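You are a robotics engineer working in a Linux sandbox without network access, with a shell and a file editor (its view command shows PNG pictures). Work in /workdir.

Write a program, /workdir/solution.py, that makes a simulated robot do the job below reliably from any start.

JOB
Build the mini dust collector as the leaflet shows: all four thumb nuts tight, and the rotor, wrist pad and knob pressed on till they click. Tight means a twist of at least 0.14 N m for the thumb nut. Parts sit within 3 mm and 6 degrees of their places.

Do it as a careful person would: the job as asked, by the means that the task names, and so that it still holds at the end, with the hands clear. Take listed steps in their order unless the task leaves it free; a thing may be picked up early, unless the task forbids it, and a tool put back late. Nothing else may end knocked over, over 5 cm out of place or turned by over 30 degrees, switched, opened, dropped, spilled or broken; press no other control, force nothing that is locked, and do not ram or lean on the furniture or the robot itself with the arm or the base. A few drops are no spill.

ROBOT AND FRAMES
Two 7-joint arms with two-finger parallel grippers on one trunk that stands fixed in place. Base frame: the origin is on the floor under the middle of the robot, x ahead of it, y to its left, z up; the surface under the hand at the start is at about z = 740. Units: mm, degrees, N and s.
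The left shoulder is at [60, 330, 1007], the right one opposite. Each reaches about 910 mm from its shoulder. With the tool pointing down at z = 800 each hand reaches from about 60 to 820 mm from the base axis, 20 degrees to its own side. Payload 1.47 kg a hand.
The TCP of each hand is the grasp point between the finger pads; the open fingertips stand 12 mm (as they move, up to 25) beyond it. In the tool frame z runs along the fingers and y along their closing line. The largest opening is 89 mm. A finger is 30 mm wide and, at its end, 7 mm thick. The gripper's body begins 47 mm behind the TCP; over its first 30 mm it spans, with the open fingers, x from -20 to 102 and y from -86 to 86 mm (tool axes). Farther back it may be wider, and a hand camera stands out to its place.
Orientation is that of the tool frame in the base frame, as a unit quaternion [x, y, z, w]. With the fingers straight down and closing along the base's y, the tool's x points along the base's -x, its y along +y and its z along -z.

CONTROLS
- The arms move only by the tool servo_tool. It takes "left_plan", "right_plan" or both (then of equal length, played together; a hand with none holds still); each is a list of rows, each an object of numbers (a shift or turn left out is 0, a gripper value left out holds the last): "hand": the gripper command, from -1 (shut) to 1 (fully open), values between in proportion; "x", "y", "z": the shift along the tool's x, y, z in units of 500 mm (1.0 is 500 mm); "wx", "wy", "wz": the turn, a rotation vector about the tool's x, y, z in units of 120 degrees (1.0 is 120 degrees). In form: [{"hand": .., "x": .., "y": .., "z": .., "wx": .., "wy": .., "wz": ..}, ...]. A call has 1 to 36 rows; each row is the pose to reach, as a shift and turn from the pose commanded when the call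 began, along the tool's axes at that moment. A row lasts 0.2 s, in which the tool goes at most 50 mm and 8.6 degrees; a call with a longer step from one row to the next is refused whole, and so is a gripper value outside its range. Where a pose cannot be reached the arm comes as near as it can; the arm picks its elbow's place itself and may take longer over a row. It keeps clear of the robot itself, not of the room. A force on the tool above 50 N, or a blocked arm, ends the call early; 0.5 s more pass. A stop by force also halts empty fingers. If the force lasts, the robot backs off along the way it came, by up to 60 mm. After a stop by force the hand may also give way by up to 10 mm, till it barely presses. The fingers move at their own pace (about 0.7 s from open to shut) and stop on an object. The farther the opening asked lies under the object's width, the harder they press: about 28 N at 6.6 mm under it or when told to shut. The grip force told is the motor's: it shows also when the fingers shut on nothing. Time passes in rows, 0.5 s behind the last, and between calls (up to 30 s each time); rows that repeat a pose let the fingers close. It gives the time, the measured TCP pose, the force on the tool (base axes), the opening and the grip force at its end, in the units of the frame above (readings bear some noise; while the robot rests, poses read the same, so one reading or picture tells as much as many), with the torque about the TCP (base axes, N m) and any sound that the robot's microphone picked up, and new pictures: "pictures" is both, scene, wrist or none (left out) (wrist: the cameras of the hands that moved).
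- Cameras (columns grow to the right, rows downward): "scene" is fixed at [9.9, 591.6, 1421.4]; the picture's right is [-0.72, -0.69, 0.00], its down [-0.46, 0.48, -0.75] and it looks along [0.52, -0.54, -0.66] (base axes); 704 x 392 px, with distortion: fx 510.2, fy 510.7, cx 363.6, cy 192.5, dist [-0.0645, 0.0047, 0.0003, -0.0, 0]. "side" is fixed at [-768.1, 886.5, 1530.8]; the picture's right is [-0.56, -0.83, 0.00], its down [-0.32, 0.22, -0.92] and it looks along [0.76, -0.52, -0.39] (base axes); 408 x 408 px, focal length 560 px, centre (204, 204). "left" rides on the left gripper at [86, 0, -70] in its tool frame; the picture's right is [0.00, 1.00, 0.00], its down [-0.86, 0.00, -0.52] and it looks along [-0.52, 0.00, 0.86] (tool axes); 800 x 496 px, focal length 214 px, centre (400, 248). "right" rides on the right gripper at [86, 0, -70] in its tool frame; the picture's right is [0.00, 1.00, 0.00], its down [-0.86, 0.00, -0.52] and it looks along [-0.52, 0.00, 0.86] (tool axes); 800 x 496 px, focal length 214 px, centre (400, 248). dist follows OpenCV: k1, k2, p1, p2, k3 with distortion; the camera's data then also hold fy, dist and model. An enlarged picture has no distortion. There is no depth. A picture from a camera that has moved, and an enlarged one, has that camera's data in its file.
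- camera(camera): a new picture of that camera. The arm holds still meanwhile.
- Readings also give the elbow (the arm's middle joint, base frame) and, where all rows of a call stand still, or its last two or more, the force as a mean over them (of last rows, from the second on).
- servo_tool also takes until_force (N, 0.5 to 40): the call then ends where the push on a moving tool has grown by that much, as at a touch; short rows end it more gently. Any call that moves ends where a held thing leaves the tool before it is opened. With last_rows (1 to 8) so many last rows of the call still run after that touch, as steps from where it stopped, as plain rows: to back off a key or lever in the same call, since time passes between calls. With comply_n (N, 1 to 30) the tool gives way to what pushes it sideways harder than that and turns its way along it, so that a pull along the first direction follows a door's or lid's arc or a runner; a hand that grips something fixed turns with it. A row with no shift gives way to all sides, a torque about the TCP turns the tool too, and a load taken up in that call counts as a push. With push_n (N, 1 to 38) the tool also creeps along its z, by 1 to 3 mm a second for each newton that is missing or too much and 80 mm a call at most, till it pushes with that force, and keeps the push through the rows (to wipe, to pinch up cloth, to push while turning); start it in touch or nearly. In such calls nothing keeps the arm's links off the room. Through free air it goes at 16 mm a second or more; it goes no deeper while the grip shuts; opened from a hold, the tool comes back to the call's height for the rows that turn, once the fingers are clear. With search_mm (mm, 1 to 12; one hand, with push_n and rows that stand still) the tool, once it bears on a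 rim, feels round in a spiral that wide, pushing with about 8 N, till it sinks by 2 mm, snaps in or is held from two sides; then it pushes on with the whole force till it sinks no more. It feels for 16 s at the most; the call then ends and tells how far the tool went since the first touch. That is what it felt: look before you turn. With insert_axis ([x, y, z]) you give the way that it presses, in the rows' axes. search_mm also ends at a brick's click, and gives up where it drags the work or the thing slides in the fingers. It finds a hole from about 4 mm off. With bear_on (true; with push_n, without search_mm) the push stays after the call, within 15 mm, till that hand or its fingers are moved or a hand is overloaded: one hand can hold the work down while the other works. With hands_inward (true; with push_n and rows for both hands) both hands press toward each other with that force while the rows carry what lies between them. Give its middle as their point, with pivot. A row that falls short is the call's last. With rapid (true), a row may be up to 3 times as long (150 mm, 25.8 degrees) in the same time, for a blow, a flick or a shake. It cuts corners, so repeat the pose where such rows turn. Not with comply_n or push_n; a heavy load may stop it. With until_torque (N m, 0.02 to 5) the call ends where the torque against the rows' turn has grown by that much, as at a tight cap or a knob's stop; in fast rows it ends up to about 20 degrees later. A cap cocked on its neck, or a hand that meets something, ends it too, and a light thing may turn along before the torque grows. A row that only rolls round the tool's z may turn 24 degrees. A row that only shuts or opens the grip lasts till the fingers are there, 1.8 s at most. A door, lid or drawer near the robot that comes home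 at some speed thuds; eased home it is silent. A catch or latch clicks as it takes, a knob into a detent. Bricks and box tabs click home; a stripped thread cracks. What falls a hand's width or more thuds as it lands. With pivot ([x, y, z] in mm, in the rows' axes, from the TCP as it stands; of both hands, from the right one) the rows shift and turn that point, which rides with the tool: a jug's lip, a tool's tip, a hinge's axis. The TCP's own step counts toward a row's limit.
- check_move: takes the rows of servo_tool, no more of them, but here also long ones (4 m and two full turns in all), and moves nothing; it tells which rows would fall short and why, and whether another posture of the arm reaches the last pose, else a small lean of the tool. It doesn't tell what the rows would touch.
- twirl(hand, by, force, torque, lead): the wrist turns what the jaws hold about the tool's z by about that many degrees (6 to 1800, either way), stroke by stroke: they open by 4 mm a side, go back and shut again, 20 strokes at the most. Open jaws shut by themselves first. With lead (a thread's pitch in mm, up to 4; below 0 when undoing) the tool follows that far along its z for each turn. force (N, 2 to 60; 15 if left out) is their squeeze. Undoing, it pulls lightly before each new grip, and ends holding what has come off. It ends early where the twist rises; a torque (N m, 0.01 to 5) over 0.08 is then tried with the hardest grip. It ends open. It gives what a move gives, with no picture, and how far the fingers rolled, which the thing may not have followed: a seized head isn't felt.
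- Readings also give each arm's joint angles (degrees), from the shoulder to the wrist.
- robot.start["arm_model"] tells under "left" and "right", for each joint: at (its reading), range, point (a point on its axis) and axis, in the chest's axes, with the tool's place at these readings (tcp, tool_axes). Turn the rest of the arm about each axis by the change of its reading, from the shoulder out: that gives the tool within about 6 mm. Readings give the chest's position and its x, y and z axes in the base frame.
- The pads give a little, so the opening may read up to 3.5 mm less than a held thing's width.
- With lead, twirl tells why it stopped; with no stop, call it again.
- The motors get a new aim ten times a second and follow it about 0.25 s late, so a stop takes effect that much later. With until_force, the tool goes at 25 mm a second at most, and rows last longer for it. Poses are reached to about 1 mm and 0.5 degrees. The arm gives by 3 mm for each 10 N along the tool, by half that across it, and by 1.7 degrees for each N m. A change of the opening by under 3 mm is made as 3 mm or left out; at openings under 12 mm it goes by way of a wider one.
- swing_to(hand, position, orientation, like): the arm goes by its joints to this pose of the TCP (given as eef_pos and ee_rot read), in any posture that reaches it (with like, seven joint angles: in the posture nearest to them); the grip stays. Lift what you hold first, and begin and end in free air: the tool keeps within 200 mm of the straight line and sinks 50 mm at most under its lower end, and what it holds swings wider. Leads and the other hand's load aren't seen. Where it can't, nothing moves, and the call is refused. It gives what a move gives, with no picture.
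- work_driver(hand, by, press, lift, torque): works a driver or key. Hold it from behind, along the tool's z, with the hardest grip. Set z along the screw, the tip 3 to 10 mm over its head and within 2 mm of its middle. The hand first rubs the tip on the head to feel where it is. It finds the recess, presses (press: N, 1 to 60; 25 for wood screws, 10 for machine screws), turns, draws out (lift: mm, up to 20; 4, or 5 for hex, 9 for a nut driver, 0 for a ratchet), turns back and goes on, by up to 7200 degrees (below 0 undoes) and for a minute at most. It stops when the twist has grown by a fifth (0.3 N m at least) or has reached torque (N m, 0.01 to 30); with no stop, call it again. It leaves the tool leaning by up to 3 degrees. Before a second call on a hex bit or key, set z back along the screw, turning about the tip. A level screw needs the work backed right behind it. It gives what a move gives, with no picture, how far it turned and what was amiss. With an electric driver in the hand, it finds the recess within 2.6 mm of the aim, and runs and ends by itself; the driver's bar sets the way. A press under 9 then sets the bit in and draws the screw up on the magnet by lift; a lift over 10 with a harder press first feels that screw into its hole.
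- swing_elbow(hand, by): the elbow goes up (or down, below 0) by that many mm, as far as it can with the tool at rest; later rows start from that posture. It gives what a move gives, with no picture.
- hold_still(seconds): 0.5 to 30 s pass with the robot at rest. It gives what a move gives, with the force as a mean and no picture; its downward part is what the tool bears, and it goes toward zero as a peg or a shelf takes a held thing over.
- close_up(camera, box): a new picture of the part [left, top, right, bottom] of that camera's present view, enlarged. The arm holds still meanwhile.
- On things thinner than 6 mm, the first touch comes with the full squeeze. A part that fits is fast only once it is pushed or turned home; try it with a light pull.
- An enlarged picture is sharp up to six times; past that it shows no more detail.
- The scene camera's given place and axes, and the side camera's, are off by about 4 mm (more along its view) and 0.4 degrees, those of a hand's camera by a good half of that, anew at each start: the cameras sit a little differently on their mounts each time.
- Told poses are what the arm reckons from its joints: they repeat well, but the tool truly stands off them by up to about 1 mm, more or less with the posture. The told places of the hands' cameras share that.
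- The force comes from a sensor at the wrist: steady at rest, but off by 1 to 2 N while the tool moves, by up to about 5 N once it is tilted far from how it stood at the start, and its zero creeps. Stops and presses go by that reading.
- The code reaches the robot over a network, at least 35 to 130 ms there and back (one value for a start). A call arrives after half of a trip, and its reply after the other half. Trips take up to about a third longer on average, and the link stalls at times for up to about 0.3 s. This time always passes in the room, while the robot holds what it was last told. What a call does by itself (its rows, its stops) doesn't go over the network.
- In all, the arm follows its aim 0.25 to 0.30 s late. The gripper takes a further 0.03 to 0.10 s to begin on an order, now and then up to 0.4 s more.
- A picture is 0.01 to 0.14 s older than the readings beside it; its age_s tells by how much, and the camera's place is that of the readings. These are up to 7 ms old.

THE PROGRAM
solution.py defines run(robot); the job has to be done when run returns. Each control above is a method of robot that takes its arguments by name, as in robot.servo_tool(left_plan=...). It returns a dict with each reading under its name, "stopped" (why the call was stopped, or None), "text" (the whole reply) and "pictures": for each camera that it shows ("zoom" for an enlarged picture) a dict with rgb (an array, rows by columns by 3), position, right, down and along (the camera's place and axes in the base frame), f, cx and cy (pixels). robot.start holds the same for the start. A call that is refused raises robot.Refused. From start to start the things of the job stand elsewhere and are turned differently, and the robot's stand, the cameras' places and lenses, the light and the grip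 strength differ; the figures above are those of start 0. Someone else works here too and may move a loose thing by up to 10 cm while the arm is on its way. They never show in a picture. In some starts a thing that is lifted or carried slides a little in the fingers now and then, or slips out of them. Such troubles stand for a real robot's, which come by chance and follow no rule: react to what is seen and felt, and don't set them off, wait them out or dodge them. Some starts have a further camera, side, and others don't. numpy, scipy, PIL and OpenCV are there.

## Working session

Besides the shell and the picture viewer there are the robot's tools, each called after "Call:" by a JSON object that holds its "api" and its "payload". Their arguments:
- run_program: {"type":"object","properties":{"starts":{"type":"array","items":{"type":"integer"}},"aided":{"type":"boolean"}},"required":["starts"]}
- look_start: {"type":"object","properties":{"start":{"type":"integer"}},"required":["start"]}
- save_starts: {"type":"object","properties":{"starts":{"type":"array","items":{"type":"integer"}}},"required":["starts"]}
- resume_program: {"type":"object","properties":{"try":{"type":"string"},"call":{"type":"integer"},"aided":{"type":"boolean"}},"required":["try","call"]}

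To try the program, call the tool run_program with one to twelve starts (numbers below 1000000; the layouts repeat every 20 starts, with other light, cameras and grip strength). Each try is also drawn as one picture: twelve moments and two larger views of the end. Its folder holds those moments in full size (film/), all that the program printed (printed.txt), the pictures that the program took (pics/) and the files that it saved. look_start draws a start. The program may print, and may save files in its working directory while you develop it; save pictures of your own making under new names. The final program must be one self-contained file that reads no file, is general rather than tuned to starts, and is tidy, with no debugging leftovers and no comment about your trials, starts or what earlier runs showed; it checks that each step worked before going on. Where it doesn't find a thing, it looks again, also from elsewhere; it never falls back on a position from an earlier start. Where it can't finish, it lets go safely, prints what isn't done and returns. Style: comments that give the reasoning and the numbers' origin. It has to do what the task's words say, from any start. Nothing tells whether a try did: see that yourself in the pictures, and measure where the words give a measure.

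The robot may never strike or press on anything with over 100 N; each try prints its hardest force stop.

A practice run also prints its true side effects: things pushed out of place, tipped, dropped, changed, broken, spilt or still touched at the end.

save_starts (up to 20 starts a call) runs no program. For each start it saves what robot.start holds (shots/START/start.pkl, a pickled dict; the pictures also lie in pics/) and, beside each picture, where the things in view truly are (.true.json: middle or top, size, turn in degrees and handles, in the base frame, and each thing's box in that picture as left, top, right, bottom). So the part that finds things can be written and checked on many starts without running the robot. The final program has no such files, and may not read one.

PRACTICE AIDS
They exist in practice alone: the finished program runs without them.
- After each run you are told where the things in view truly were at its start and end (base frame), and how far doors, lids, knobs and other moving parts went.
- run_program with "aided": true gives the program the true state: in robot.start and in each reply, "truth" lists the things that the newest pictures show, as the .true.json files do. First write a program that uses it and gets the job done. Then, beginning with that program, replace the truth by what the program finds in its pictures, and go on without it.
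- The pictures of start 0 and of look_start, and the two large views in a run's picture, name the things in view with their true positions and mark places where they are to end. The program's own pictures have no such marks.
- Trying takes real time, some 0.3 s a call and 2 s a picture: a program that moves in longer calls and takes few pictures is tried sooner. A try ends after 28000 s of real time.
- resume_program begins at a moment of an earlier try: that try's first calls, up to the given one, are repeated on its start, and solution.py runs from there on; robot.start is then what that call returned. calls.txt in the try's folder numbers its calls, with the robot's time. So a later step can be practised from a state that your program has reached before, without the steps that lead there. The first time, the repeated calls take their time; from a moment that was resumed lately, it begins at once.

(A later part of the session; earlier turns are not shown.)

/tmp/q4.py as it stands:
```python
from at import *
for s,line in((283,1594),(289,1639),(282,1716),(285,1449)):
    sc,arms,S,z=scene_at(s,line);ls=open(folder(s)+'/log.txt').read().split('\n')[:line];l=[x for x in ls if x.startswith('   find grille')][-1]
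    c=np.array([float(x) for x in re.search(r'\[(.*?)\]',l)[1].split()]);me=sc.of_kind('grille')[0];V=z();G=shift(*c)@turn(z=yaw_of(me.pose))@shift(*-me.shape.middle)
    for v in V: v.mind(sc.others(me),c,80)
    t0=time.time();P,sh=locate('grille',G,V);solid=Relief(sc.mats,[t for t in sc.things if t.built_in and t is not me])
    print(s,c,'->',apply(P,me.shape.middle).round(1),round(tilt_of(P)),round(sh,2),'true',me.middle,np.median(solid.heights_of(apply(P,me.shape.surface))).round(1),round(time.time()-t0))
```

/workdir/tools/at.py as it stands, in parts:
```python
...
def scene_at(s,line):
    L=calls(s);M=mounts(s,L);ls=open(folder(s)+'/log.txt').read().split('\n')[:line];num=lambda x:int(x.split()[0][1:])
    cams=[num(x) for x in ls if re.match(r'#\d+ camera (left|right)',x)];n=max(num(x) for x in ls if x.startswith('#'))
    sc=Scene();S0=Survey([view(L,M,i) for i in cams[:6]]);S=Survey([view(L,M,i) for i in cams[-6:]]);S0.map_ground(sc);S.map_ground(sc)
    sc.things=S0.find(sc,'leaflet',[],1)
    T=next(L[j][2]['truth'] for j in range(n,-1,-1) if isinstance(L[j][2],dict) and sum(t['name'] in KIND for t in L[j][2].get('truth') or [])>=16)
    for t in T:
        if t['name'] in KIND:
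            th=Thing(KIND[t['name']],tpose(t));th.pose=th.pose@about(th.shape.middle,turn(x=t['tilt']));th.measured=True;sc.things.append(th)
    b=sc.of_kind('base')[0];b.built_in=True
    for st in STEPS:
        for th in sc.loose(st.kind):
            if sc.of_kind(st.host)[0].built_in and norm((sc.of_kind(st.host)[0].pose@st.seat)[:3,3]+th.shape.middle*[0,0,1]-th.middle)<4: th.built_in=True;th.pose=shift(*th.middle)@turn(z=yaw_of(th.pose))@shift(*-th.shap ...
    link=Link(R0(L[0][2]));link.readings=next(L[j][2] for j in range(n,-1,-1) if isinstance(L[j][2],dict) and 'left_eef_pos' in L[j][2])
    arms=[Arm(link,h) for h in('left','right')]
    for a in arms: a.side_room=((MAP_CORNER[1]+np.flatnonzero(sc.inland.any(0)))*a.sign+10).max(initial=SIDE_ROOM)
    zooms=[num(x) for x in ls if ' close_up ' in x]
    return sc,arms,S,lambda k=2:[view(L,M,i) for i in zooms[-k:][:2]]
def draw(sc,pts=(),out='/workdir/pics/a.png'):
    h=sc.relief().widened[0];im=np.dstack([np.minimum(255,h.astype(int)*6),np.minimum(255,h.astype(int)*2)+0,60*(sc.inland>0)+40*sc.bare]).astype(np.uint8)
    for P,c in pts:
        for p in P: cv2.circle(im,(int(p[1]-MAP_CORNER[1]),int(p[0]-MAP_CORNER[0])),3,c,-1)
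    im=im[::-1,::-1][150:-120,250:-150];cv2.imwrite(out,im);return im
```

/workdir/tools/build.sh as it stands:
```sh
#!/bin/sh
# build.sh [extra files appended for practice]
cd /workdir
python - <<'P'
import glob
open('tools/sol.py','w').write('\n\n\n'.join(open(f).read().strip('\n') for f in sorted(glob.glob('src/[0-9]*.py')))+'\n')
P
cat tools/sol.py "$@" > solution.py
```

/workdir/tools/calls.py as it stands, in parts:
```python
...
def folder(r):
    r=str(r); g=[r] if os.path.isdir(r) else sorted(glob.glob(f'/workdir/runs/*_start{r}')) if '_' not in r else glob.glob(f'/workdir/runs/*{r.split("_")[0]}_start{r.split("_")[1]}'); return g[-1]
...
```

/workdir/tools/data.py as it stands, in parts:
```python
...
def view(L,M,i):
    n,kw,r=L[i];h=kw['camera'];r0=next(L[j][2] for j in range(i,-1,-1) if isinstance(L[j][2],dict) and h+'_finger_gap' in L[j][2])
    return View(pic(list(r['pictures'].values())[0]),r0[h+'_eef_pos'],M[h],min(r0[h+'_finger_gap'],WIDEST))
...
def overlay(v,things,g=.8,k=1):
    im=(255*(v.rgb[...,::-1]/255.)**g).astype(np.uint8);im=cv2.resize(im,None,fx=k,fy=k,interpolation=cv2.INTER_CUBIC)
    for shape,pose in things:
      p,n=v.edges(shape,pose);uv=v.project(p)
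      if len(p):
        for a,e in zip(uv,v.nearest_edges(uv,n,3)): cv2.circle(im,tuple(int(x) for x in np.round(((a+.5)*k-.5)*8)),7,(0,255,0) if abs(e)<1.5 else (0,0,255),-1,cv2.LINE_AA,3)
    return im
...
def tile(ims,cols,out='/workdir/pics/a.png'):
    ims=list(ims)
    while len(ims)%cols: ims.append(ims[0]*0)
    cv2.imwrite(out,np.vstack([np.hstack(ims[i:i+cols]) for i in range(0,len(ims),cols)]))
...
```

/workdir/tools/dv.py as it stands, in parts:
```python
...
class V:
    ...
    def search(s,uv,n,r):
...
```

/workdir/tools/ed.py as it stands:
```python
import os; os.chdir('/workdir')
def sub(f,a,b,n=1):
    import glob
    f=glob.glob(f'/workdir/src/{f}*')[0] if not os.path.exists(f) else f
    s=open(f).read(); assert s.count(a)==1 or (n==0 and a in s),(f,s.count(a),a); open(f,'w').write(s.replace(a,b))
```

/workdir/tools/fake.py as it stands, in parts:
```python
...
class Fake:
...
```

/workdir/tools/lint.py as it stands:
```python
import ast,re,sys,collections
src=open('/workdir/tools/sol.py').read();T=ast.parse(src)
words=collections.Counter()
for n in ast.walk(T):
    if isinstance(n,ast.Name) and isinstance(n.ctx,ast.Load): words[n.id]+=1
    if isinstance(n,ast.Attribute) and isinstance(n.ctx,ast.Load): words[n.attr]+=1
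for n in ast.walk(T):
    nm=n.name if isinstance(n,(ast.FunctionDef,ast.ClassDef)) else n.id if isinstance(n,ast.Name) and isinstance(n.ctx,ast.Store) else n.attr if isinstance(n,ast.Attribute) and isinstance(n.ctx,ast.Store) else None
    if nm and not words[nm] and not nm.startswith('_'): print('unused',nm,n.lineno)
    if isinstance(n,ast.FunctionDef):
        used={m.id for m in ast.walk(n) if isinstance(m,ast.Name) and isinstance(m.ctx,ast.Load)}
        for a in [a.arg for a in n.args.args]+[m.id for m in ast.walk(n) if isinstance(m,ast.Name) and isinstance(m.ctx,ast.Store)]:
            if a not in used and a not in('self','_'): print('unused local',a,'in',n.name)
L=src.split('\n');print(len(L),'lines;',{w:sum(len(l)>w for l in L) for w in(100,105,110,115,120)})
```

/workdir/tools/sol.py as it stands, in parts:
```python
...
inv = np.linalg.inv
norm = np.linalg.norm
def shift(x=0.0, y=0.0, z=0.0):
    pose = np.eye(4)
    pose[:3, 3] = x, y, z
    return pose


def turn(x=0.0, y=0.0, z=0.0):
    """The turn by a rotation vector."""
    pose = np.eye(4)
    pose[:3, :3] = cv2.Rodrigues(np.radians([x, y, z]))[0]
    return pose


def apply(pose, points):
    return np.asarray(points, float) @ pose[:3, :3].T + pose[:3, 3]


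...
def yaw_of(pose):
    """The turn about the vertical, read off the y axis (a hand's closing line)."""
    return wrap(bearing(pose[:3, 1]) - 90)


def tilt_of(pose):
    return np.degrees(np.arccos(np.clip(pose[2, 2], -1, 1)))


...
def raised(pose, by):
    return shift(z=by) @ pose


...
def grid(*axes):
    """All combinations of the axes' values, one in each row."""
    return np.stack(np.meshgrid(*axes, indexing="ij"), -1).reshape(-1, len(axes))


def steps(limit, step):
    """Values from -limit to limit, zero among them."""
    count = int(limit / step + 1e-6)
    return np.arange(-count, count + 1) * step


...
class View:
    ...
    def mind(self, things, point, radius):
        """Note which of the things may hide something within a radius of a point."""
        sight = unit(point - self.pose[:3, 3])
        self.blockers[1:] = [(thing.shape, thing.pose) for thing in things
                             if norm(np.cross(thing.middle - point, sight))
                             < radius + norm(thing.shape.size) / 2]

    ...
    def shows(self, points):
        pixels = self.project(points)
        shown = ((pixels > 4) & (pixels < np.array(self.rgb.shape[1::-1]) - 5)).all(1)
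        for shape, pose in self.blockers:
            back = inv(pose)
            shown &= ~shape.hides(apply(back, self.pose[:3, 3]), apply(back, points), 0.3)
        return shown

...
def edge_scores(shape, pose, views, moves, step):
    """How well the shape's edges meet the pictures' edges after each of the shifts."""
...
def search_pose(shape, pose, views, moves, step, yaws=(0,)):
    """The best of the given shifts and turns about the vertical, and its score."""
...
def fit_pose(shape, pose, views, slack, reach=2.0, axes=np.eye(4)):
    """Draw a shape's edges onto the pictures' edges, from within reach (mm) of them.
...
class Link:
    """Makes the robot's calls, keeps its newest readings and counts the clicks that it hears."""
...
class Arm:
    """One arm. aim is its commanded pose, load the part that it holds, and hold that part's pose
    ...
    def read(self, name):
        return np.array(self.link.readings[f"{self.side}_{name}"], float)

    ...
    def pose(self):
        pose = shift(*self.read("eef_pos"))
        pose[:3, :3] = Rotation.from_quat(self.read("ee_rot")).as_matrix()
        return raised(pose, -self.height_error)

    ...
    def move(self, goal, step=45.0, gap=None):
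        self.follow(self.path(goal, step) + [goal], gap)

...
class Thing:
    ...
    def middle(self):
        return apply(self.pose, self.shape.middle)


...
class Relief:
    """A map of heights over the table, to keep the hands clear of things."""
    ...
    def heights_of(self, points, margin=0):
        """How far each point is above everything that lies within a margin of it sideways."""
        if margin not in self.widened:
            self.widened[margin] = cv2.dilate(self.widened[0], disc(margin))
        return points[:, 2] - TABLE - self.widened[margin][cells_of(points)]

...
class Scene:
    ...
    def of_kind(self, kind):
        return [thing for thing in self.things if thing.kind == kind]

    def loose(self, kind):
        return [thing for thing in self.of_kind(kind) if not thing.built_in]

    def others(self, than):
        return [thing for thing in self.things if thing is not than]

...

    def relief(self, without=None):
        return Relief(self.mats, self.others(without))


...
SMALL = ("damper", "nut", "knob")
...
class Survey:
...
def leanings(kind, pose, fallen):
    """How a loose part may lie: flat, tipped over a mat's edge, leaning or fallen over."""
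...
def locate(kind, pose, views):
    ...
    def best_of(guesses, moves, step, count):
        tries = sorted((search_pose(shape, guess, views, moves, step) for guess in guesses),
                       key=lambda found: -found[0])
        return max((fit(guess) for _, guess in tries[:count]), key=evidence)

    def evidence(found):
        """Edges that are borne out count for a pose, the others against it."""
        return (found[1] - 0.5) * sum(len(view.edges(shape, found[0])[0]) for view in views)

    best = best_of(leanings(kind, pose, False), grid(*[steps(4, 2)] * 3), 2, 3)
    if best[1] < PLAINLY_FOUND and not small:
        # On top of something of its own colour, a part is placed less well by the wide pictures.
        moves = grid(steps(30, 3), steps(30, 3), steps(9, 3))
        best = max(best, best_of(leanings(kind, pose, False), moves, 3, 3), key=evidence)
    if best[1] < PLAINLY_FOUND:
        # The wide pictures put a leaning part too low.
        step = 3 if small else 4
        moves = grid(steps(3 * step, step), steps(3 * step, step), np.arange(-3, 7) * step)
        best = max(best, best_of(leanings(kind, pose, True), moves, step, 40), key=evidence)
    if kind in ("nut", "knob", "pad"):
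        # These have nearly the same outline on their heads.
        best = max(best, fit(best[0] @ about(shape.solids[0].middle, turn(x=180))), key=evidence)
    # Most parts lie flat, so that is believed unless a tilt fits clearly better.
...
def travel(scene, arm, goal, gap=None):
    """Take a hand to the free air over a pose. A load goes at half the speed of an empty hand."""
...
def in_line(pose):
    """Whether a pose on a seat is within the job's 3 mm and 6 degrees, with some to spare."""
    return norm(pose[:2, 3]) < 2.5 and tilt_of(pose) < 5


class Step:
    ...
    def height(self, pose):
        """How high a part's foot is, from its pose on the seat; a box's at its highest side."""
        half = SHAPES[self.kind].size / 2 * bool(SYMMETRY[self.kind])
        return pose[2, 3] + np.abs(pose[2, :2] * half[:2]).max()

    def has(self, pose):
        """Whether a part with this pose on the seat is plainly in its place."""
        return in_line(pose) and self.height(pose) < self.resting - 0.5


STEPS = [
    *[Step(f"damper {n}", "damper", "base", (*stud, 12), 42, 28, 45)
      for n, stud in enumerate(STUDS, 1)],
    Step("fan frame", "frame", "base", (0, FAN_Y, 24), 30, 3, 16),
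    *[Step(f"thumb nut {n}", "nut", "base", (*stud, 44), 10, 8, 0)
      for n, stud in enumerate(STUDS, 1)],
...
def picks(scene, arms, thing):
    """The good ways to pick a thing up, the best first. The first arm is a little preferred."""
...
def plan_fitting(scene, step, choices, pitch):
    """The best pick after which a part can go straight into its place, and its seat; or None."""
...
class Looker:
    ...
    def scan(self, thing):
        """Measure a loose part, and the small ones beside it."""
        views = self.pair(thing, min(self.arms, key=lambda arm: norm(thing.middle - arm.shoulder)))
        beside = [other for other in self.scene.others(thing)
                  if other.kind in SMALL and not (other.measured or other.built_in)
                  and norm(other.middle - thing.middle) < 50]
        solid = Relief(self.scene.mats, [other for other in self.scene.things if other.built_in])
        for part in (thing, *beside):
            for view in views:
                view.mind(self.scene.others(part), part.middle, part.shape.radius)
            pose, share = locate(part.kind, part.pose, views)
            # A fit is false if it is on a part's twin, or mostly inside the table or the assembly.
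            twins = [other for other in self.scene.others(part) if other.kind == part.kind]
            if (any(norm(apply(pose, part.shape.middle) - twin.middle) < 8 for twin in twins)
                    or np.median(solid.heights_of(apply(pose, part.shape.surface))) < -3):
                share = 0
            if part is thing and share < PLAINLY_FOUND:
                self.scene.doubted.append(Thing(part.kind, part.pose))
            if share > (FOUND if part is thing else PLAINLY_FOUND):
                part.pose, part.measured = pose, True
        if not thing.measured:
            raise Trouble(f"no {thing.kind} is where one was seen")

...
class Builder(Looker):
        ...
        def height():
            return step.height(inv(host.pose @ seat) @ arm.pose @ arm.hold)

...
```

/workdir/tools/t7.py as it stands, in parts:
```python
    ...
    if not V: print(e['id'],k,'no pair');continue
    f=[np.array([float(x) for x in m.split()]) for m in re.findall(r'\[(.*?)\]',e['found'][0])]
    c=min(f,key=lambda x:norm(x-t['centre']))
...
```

```bash
cd /workdir && export PYTHONPATH=$PYTHONPATH:tools; cat > /tmp/q5.py <<'E'
from at import *
ims=[]
for s,line in((283,1594),(289,1639)):
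    sc,arms,S,z=scene_at(s,line);ls=open(folder(s)+'/log.txt').read().split('\n')[:line];l=[x for x in ls if x.startswith('   find grille')][-1]
    c=np.array([float(x) for x in re.search(r'\[(.*?)\]',l)[1].split()]);me=sc.of_kind('grille')[0];V=z();G=shift(*c)@turn(z=yaw_of(me.pose))@shift(*-me.shape.middle)
    for v in V: v.mind(sc.others(me),c,80)
    P=me.pose
    for r in(6,3,1): P,sh=fit_pose(me.shape,P,V,[4,4,4,6,6,4],r);print(s,r,apply(P,me.shape.middle).round(1),round(tilt_of(P)),round(sh,2))
    P,sh=fit_pose(me.shape,me.pose,V,[4,4,4,6,6,4],1.5);print('narrow',apply(P,me.shape.middle).round(1),sh)
    for st in(3,2):
        sc_,Q=search_pose(me.shape,G,V,grid(steps(30,st),steps(30,st),steps(9,st)),st);print(st,round(sc_,3),apply(Q,me.shape.middle),'true',edge_scores(me.shape,P,V,np.zeros((1,3)),st))
    ims+=[cv2.resize(overlay(v,[(me.shape,P)]),(480,300)) for v in V]
tile(ims,2)
E
timeout 400 python -u /tmp/q5.py
```

```text
283 6 [ 504.5 -142.1  828.2] 0 0.93
283 3 [ 504.5 -142.1  828.2] 0 0.93
283 1 [ 504.5 -142.1  828.2] 0 0.93
narrow [ 504.5 -142.1  828.2] 0.9265927977839336
3 0.505 [ 498. -125.  824.] true [0.55]
2 0.527 [ 504. -143.  829.] true [0.55]
289 6 [589.1 -34.2 827.6] 0 0.89
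289 3 [589.1 -34.2 827.6] 0 0.89
289 1 [589.1 -34.2 827.6] 0 0.88
narrow [589.1 -34.2 827.6] 0.8852691218130312
3 0.475 [583. -28. 817.] true [0.61]
2 0.483 [586. -29. 810.] true [0.62]
```

```bash
cd /workdir && export PYTHONPATH=$PYTHONPATH:tools; python - <<'E'
from ed import *
sub('55','''        moves = grid(steps(30, 3), steps(30, 3), steps(9, 3))
        best = max(best, best_of(leanings(kind, pose, False), moves, 3, 3), key=evidence)
''','''        guesses = [raised(flat, by) for flat in leanings(kind, pose, False) for by in steps(15, 3)]
        moves = grid(steps(30, 2), steps(30, 2), [0])
        best = max(best, best_of(guesses, moves, 3, 12), key=evidence)
''')
E
sh tools/build.sh; sed -i 's/turn(z=yaw_of(me.pose))/turn(z=yaw_of(me.pose)+1.3)/' /tmp/q4.py; timeout 400 python -u /tmp/q4.py
```

```text
283 [ 492. -125.  821.] -> [ 492.  -120.2  823.2] 3 0.61 true [ 505. -143.  828.] 10.0 33
289 [580. -13. 814.] -> [589.1 -34.2 827.6] 0 0.89 true [589. -34. 828.] 13.6 8
282 [ 556. -119.  824.] -> [ 552.5 -119.8  811.1] 0 0.71 true [ 571. -251.  748.] -2.9 32
285 [557. -34. 821.] -> [556.  -34.8 809.9] 0 0.74 true [ 598. -147.  786.] -4.1 32
```

```bash
cd /workdir && export PYTHONPATH=$PYTHONPATH:tools; python - <<'E'
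from ed import *
sub('55','best_of(guesses, moves, 3, 12)','best_of(guesses, moves, 2, 30)')
sub('70','return in_line(pose) and self.height(pose) < self.resting - 0.5','return in_line(pose) and -4 < self.height(pose) < self.resting - 0.5')
E
sh tools/build.sh; timeout 400 python -u /tmp/q4.py; cat tools/fake.py | head -60
```

```text
283 [ 492. -125.  821.] -> [ 504.5 -142.   828.1] 0 0.92 true [ 505. -143.  828.] 14.1 13
289 [580. -13. 814.] -> [589.1 -34.2 827.6] 0 0.89 true [589. -34. 828.] 13.6 14
282 [ 556. -119.  824.] -> [ 555.4 -119.2  809.6] 3 0.81 true [ 571. -251.  748.] -4.0 14
285 [557. -34. 821.] -> [558.  -34.7 809.8] 0 0.75 true [ 598. -147.  786.] -4.2 42
"""kinematic stand-in for the robot: checks rows, no physics"""
import sys,pickle,numpy as np,os,time
sys.path.insert(0,'/workdir/tools')
from lay import truth
from scipy.spatial.transform import Rotation as R
class Fake:
    class Refused(Exception): pass
    def __init__(s,n):
        s.start=pickle.load(open(f'/workdir/shots/{n}/start.pkl','rb'));s.start['truth']=truth(n);s.r={k:v for k,v in s.start.items() if k!='pictures'};s.r['pictures']={}
    def servo_tool(s,**kw):
        h='left' if 'left_plan' in kw else 'right';rows=kw[h+'_plan'];assert len(rows)<=36
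        p0=np.array(s.r[h+'_eef_pos']);R0=R.from_quat(s.r[h+'_ee_rot']);p,Q=p0,R0;q=list(s.r[h+'_joint angles']);sg=1 if h=='left' else -1
        for w in rows:
            p1=p0+R0.apply([w[k]*500 for k in'xyz']);Q1=R0*R.from_rotvec([w['w'+k]*120 for k in'xyz'],degrees=True);d=(Q.inv()*Q1).as_rotvec(degrees=True)
            if np.linalg.norm(p1-p)>50 or np.linalg.norm(d)>(24 if np.linalg.norm(p1-p)+np.linalg.norm(d[:2])<1e-3 else 8.6): raise s.Refused(f'step {p1-p} {d}')
            p,Q=p1,Q1
            if 'hand' in w: s.r[h+'_finger_gap']=(w['hand']+1)*44.4
            o=Q.inv().apply((p-[60,330*sg,0])*[1,1,0]);a=sg*np.degrees(np.arctan2(o[1],o[0]));q[6]+=(a-q[6]+180)%360-180
            if abs(q[6])>178 and not getattr(s,'w',0): s.w=1;print('q7',q[6],h,s.r['time_s'],p)
        s.r=dict(s.r);s.r.update({h+'_eef_pos':list(p.round(2)),h+'_ee_rot':list(Q.as_quat()),h+'_joint angles':q,'time_s':round(s.r['time_s']+.6+.2*len(rows),1)});return s.r
    def camera(s,camera): return {'pictures':{camera:s.start['pictures'][camera]}}
    def close_up(s,camera,box): return {'pictures':{'zoom':s.start['pictures'][camera]}}
    def swing_to(s,**k): return s.r
if __name__=='__main__':
    os.chdir('/tmp');g={};exec(open('/workdir/solution.py').read(),g);g['mount_from_fingers']=lambda v:(g['TOLD_MOUNT'],1)
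    for n in sys.argv[1:]:
        t=time.time();f=Fake(int(n));g['run'](f);print(n,f.r['time_s'],round(time.time()-t,1))
```

```bash
cd /workdir && export PYTHONPATH=$PYTHONPATH:tools; grep -c 'def may_lie' src/50_scene.py; python - <<'E'
from ed import *
sub('80','''        solid = Relief(self.scene.mats, [other for other in self.scene.things if other.built_in])
''','')
sub('80','''            # A fit is false if it is on a part's twin, or mostly inside the table or the assembly.
            twins = [other for other in self.scene.others(part) if other.kind == part.kind]
            if (any(norm(apply(pose, part.shape.middle) - twin.middle) < 8 for twin in twins)
                    or np.median(solid.heights_of(apply(pose, part.shape.surface))) < -3):
                share = 0
''','''            # A few edges fit almost anywhere, so a pose that is mostly hidden proves nothing.
            shown = max(view.shows(apply(pose, part.shape.surface)).mean() for view in views)
            if shown < 0.3 or not self.scene.may_lie(part, pose):
                share = 0
''')
sub('50','''    def relief(self, without=None):''','''    def may_lie(self, part, pose):
        """A part can't lie where its twin does, nor mostly inside the table or the assembly."""
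        twins = [thing for thing in self.others(part) if thing.kind == part.kind]
        solid = Relief(self.mats, [thing for thing in self.things if thing.built_in])
        return (all(norm(apply(pose, part.shape.middle) - twin.middle) > 8 for twin in twins)
                and np.median(solid.heights_of(apply(pose, part.shape.surface))) > -5)

    def relief(self, without=None):''')
E
sh tools/build.sh; python tools/lint.py; cat > /tmp/q6.py <<'E'
from at import *
import sol
from fake import Fake
ims=[]
for s in (280,281,284,285,287,289,290,297):
    ls=open(folder(s)+'/log.txt').read().split('\n');line=next(i for i,l in enumerate(ls) if l.startswith('>> fit knob'))
    sc,_,S,z=scene_at(s,line);L=Link(Fake(s%20));arms=[Arm(L,h) for h in('left','right')]
    for st in STEPS[:-2]:
        if sc.loose(st.kind) and st.kind not in SMALL: th=sc.loose(st.kind)[0];th.pose=sc.of_kind(st.host)[0].pose@st.seat;th.built_in=True
    pts=[]
    for st in STEPS[-2:]:
        th=sc.loose(st.kind)[0];th.pose=shift(*th.middle[:2],746)@turn(z=yaw_of(th.pose));pl=plan_fitting(sc,st,picks(sc,arms,th),0) if picks(sc,arms,th) else None
        if not pl: print(s,st.kind,'no direct');continue
        p,seat=pl;a=p.arm;a.move(raised(p.tool,150));a.move(p.tool,gap=24);a.load=th;a.hold=inv(p.grasp.tool);rec=[];f=a.follow;a.follow=lambda r,g=None:rec.extend(r)
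        travel(sc,a,raised(sc.of_kind('cover')[0].pose@seat,9)@p.grasp.tool);a.follow=f;a.load=None
        pts+=[([r[:3,3]],(255 if st.kind=='knob' else 0,int(255-np.clip((r[2,3]-790)*4,0,255)),255)) for r in rec]
    ims.append(cv2.resize(draw(sc,pts)[170:650,80:780],None,fx=.5,fy=.5,interpolation=cv2.INTER_AREA))
tile(ims,3)
E
timeout 500 python -u /tmp/q6.py
```

```text
0
unused local shape in edges
2156 lines; {100: 0, 105: 0, 110: 0, 115: 0, 120: 0}
297 pad no direct
```

View /workdir/pics/a.png

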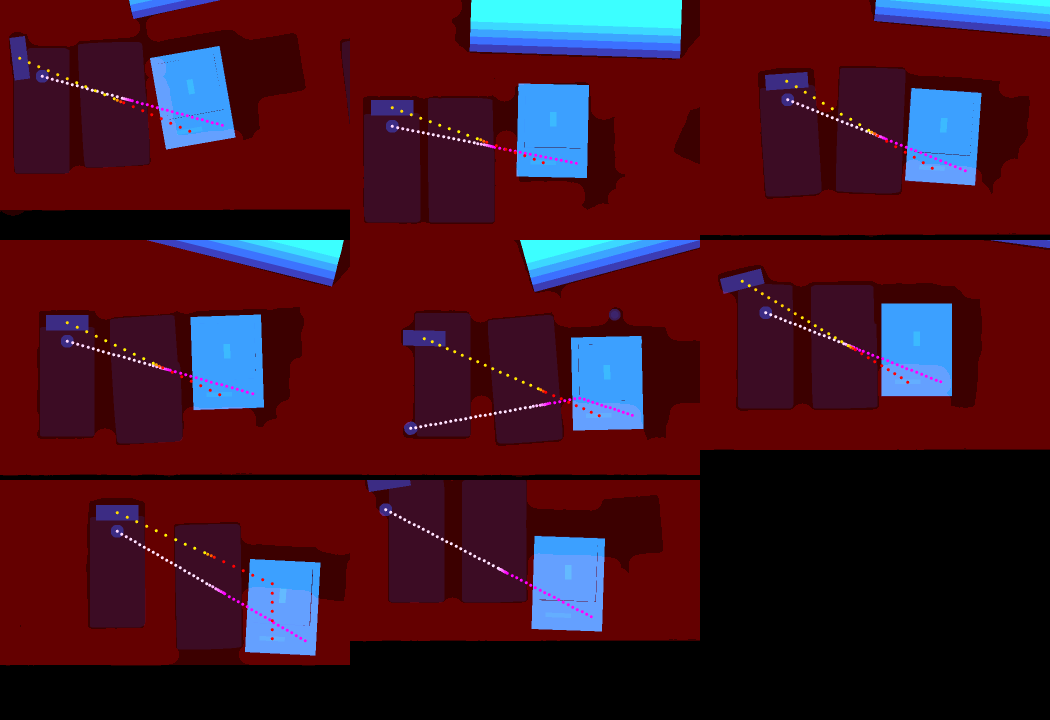

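```bash
cd /workdir && ls src bak runs | tail -80 && wc -l solution.py src/*.py
```

```text
014_start207
014_start208
014_start211
014_start213
014_start214
014_start217
014_start219
015_x208
017_start224
017_start225
017_start226
017_start229
017_start230
017_start231
017_start232
017_start236
017_start238
017_start239
019_start244
019_start245
019_start246
019_start249
019_start250
019_start251
019_start252
019_start254
019_start256
019_start257
019_start258
019_start259
020_start260
020_start261
020_start262
020_start263
020_start267
020_start268
020_start273
020_start274
020_start275
020_start277
020_start278
020_start279
021_start277
022_start250
023_start280
023_start281
023_start282
023_start283
023_start284
023_start285
023_start286
023_start287
023_start288
023_start289
023_start290
023_start297

src:
00_head.py
10_geom.py
20_shapes.py
30_vision.py
40_arm.py
50_scene.py
55_find.py
60_motion.py
70_plan.py
80_build.py
dev_drop.py
dev_log.py
dev_trace.py
ex1.py
ex2.py
ex3.py
ex4.py
ex5.py
ex6.py
ex7.py
ex8.py
ex_lib.py
  2155 solution.py
    24 src/00_head.py
    78 src/10_geom.py
   205 src/20_shapes.py
   210 src/30_vision.py
   231 src/40_arm.py
   101 src/50_scene.py
   273 src/55_find.py
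   121 src/60_motion.py
   364 src/70_plan.py
   548 src/80_build.py
    51 src/dev_drop.py
    50 src/dev_log.py
    40 src/dev_trace.py
    43 src/ex1.py
    59 src/ex2.py
    87 src/ex3.py
    22 src/ex4.py
     6 src/ex5.py
    30 src/ex6.py
     9 src/ex7.py
    20 src/ex8.py
    56 src/ex_lib.py
  4783 total
```

```bash
cd /workdir && cat src/dev_drop.py && sh tools/build.sh src/dev_log.py src/dev_trace.py src/dev_drop.py && python -c "import ast;ast.parse(open('solution.py').read())"
```

```text
def _drops():
    """practice only: let go of parts on their way, to try the recovery"""
    g=globals(); rng=np.random.default_rng(); st=dict(n={},armed=None,lost=None,fails=0)
    LIMIT=dict(damper=1,frame=1,nut=2,rotor=1,cover=1,filter=1,grille=1,knob=2,pad=2)
    f0=Arm.follow
    def follow(self,poses,gap=None):
        if st['armed'] and self.load and len(poses)>5:
            k=st['armed']; st['armed']=None; st['n'][k]=st['n'].get(k,0)+1; st['lost']=k; st['fails']=-1
            i=int(len(poses)*rng.random()**.6); i=max(1,min(i,len(poses)-2)); w=min(self.gap+30,WIDEST)
            if i>3: f0(self,poses[:i-2])
            rows=poses[max(i-2,0) if i>3 else 0:i+2]; plan=[]
            for j,p in enumerate(rows):
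                c=inv(self.aim)@p; plan.append(dict(zip(("x","y","z","wx","wy","wz"),np.concatenate([c[:3,3]/500,rotvec(c)/120]).tolist())))
                if j>=len(rows)-2: plan[-1]['hand']=float(2*w/WIDEST-1)
            self.link.call('servo_tool',**{self.side+'_plan':plan}); self.aim=self.pose
            say('DROP',k,i,len(poses),apply(poses[i-1]@self.hold,self.load.shape.middle).round())
            raise Trouble('dropped for practice')
        return f0(self,poses,gap)
    Arm.follow=follow
    s0=Builder.set_in
    def set_in(self,arm,step,seat):
        if st['n'].get(step.kind,0)<LIMIT[step.kind] and rng.random()<(.35 if step.kind in('damper','nut') else .7): st['armed']=step.kind
        try: return s0(self,arm,step,seat)
        finally: st['armed']=None
    Builder.set_in=set_in
    t0=Looker.take_stock
    def take_stock(self):
        t0(self); k=st['lost']; st['lost']=None; R=self.link.robot
        if k and R.truth:
            R.camera(camera='scene'); T=[t for t in R.truth if t['name']==NAME[k]]
            say('TRUE',k,*[f"{t['centre']} y{t['yaw']} t{t['tilt']} {t['foot_top_z']}" for t in T])
            if len(T)==1 and (T[0]['tilt']>8 or T[0]['foot_top_z'][0]>748):
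                th=Thing(k,shift(*T[0]['centre'])@shift(*-SHAPES[k].middle)); keep=self.scene.things
                self.scene.things=[t for t in keep if t.kind!=k]+[Thing(k,raised(th.pose,T[0]['foot_top_z'][1]-T[0]['centre'][2]-SHAPES[k].middle[2]))]
                try: self.pair(th); say('PAIR',k,R._n)
                except Trouble: pass
                pickle.dump(([(t.kind,t.pose,t.built_in) for t in keep],np.packbits(self.scene.mats),np.packbits(self.scene.bare),[a.height_error for a in sorted(self.arms,key=lambda a:a.side)],T[0]),open(f'scene{R._n}.pkl','wb'))
                self.scene.things=keep
    Looker.take_stock=take_stock
    fit0=Builder.fit
    def fit(self,step,attempt,clicks):
        if attempt==0: st['fails']=0
        try: return fit0(self,step,attempt,clicks)
        except Trouble:
            st['fails']+=1
            if st['fails']<3: raise
            say('SKIP',step.name); _print('SKIP',step.name); self.free_hands()
            if step.kind in('frame','cover'): raise RuntimeError('stop')
    Builder.fit=fit
    g['_print']=print; g['print']=say
_drops()
```

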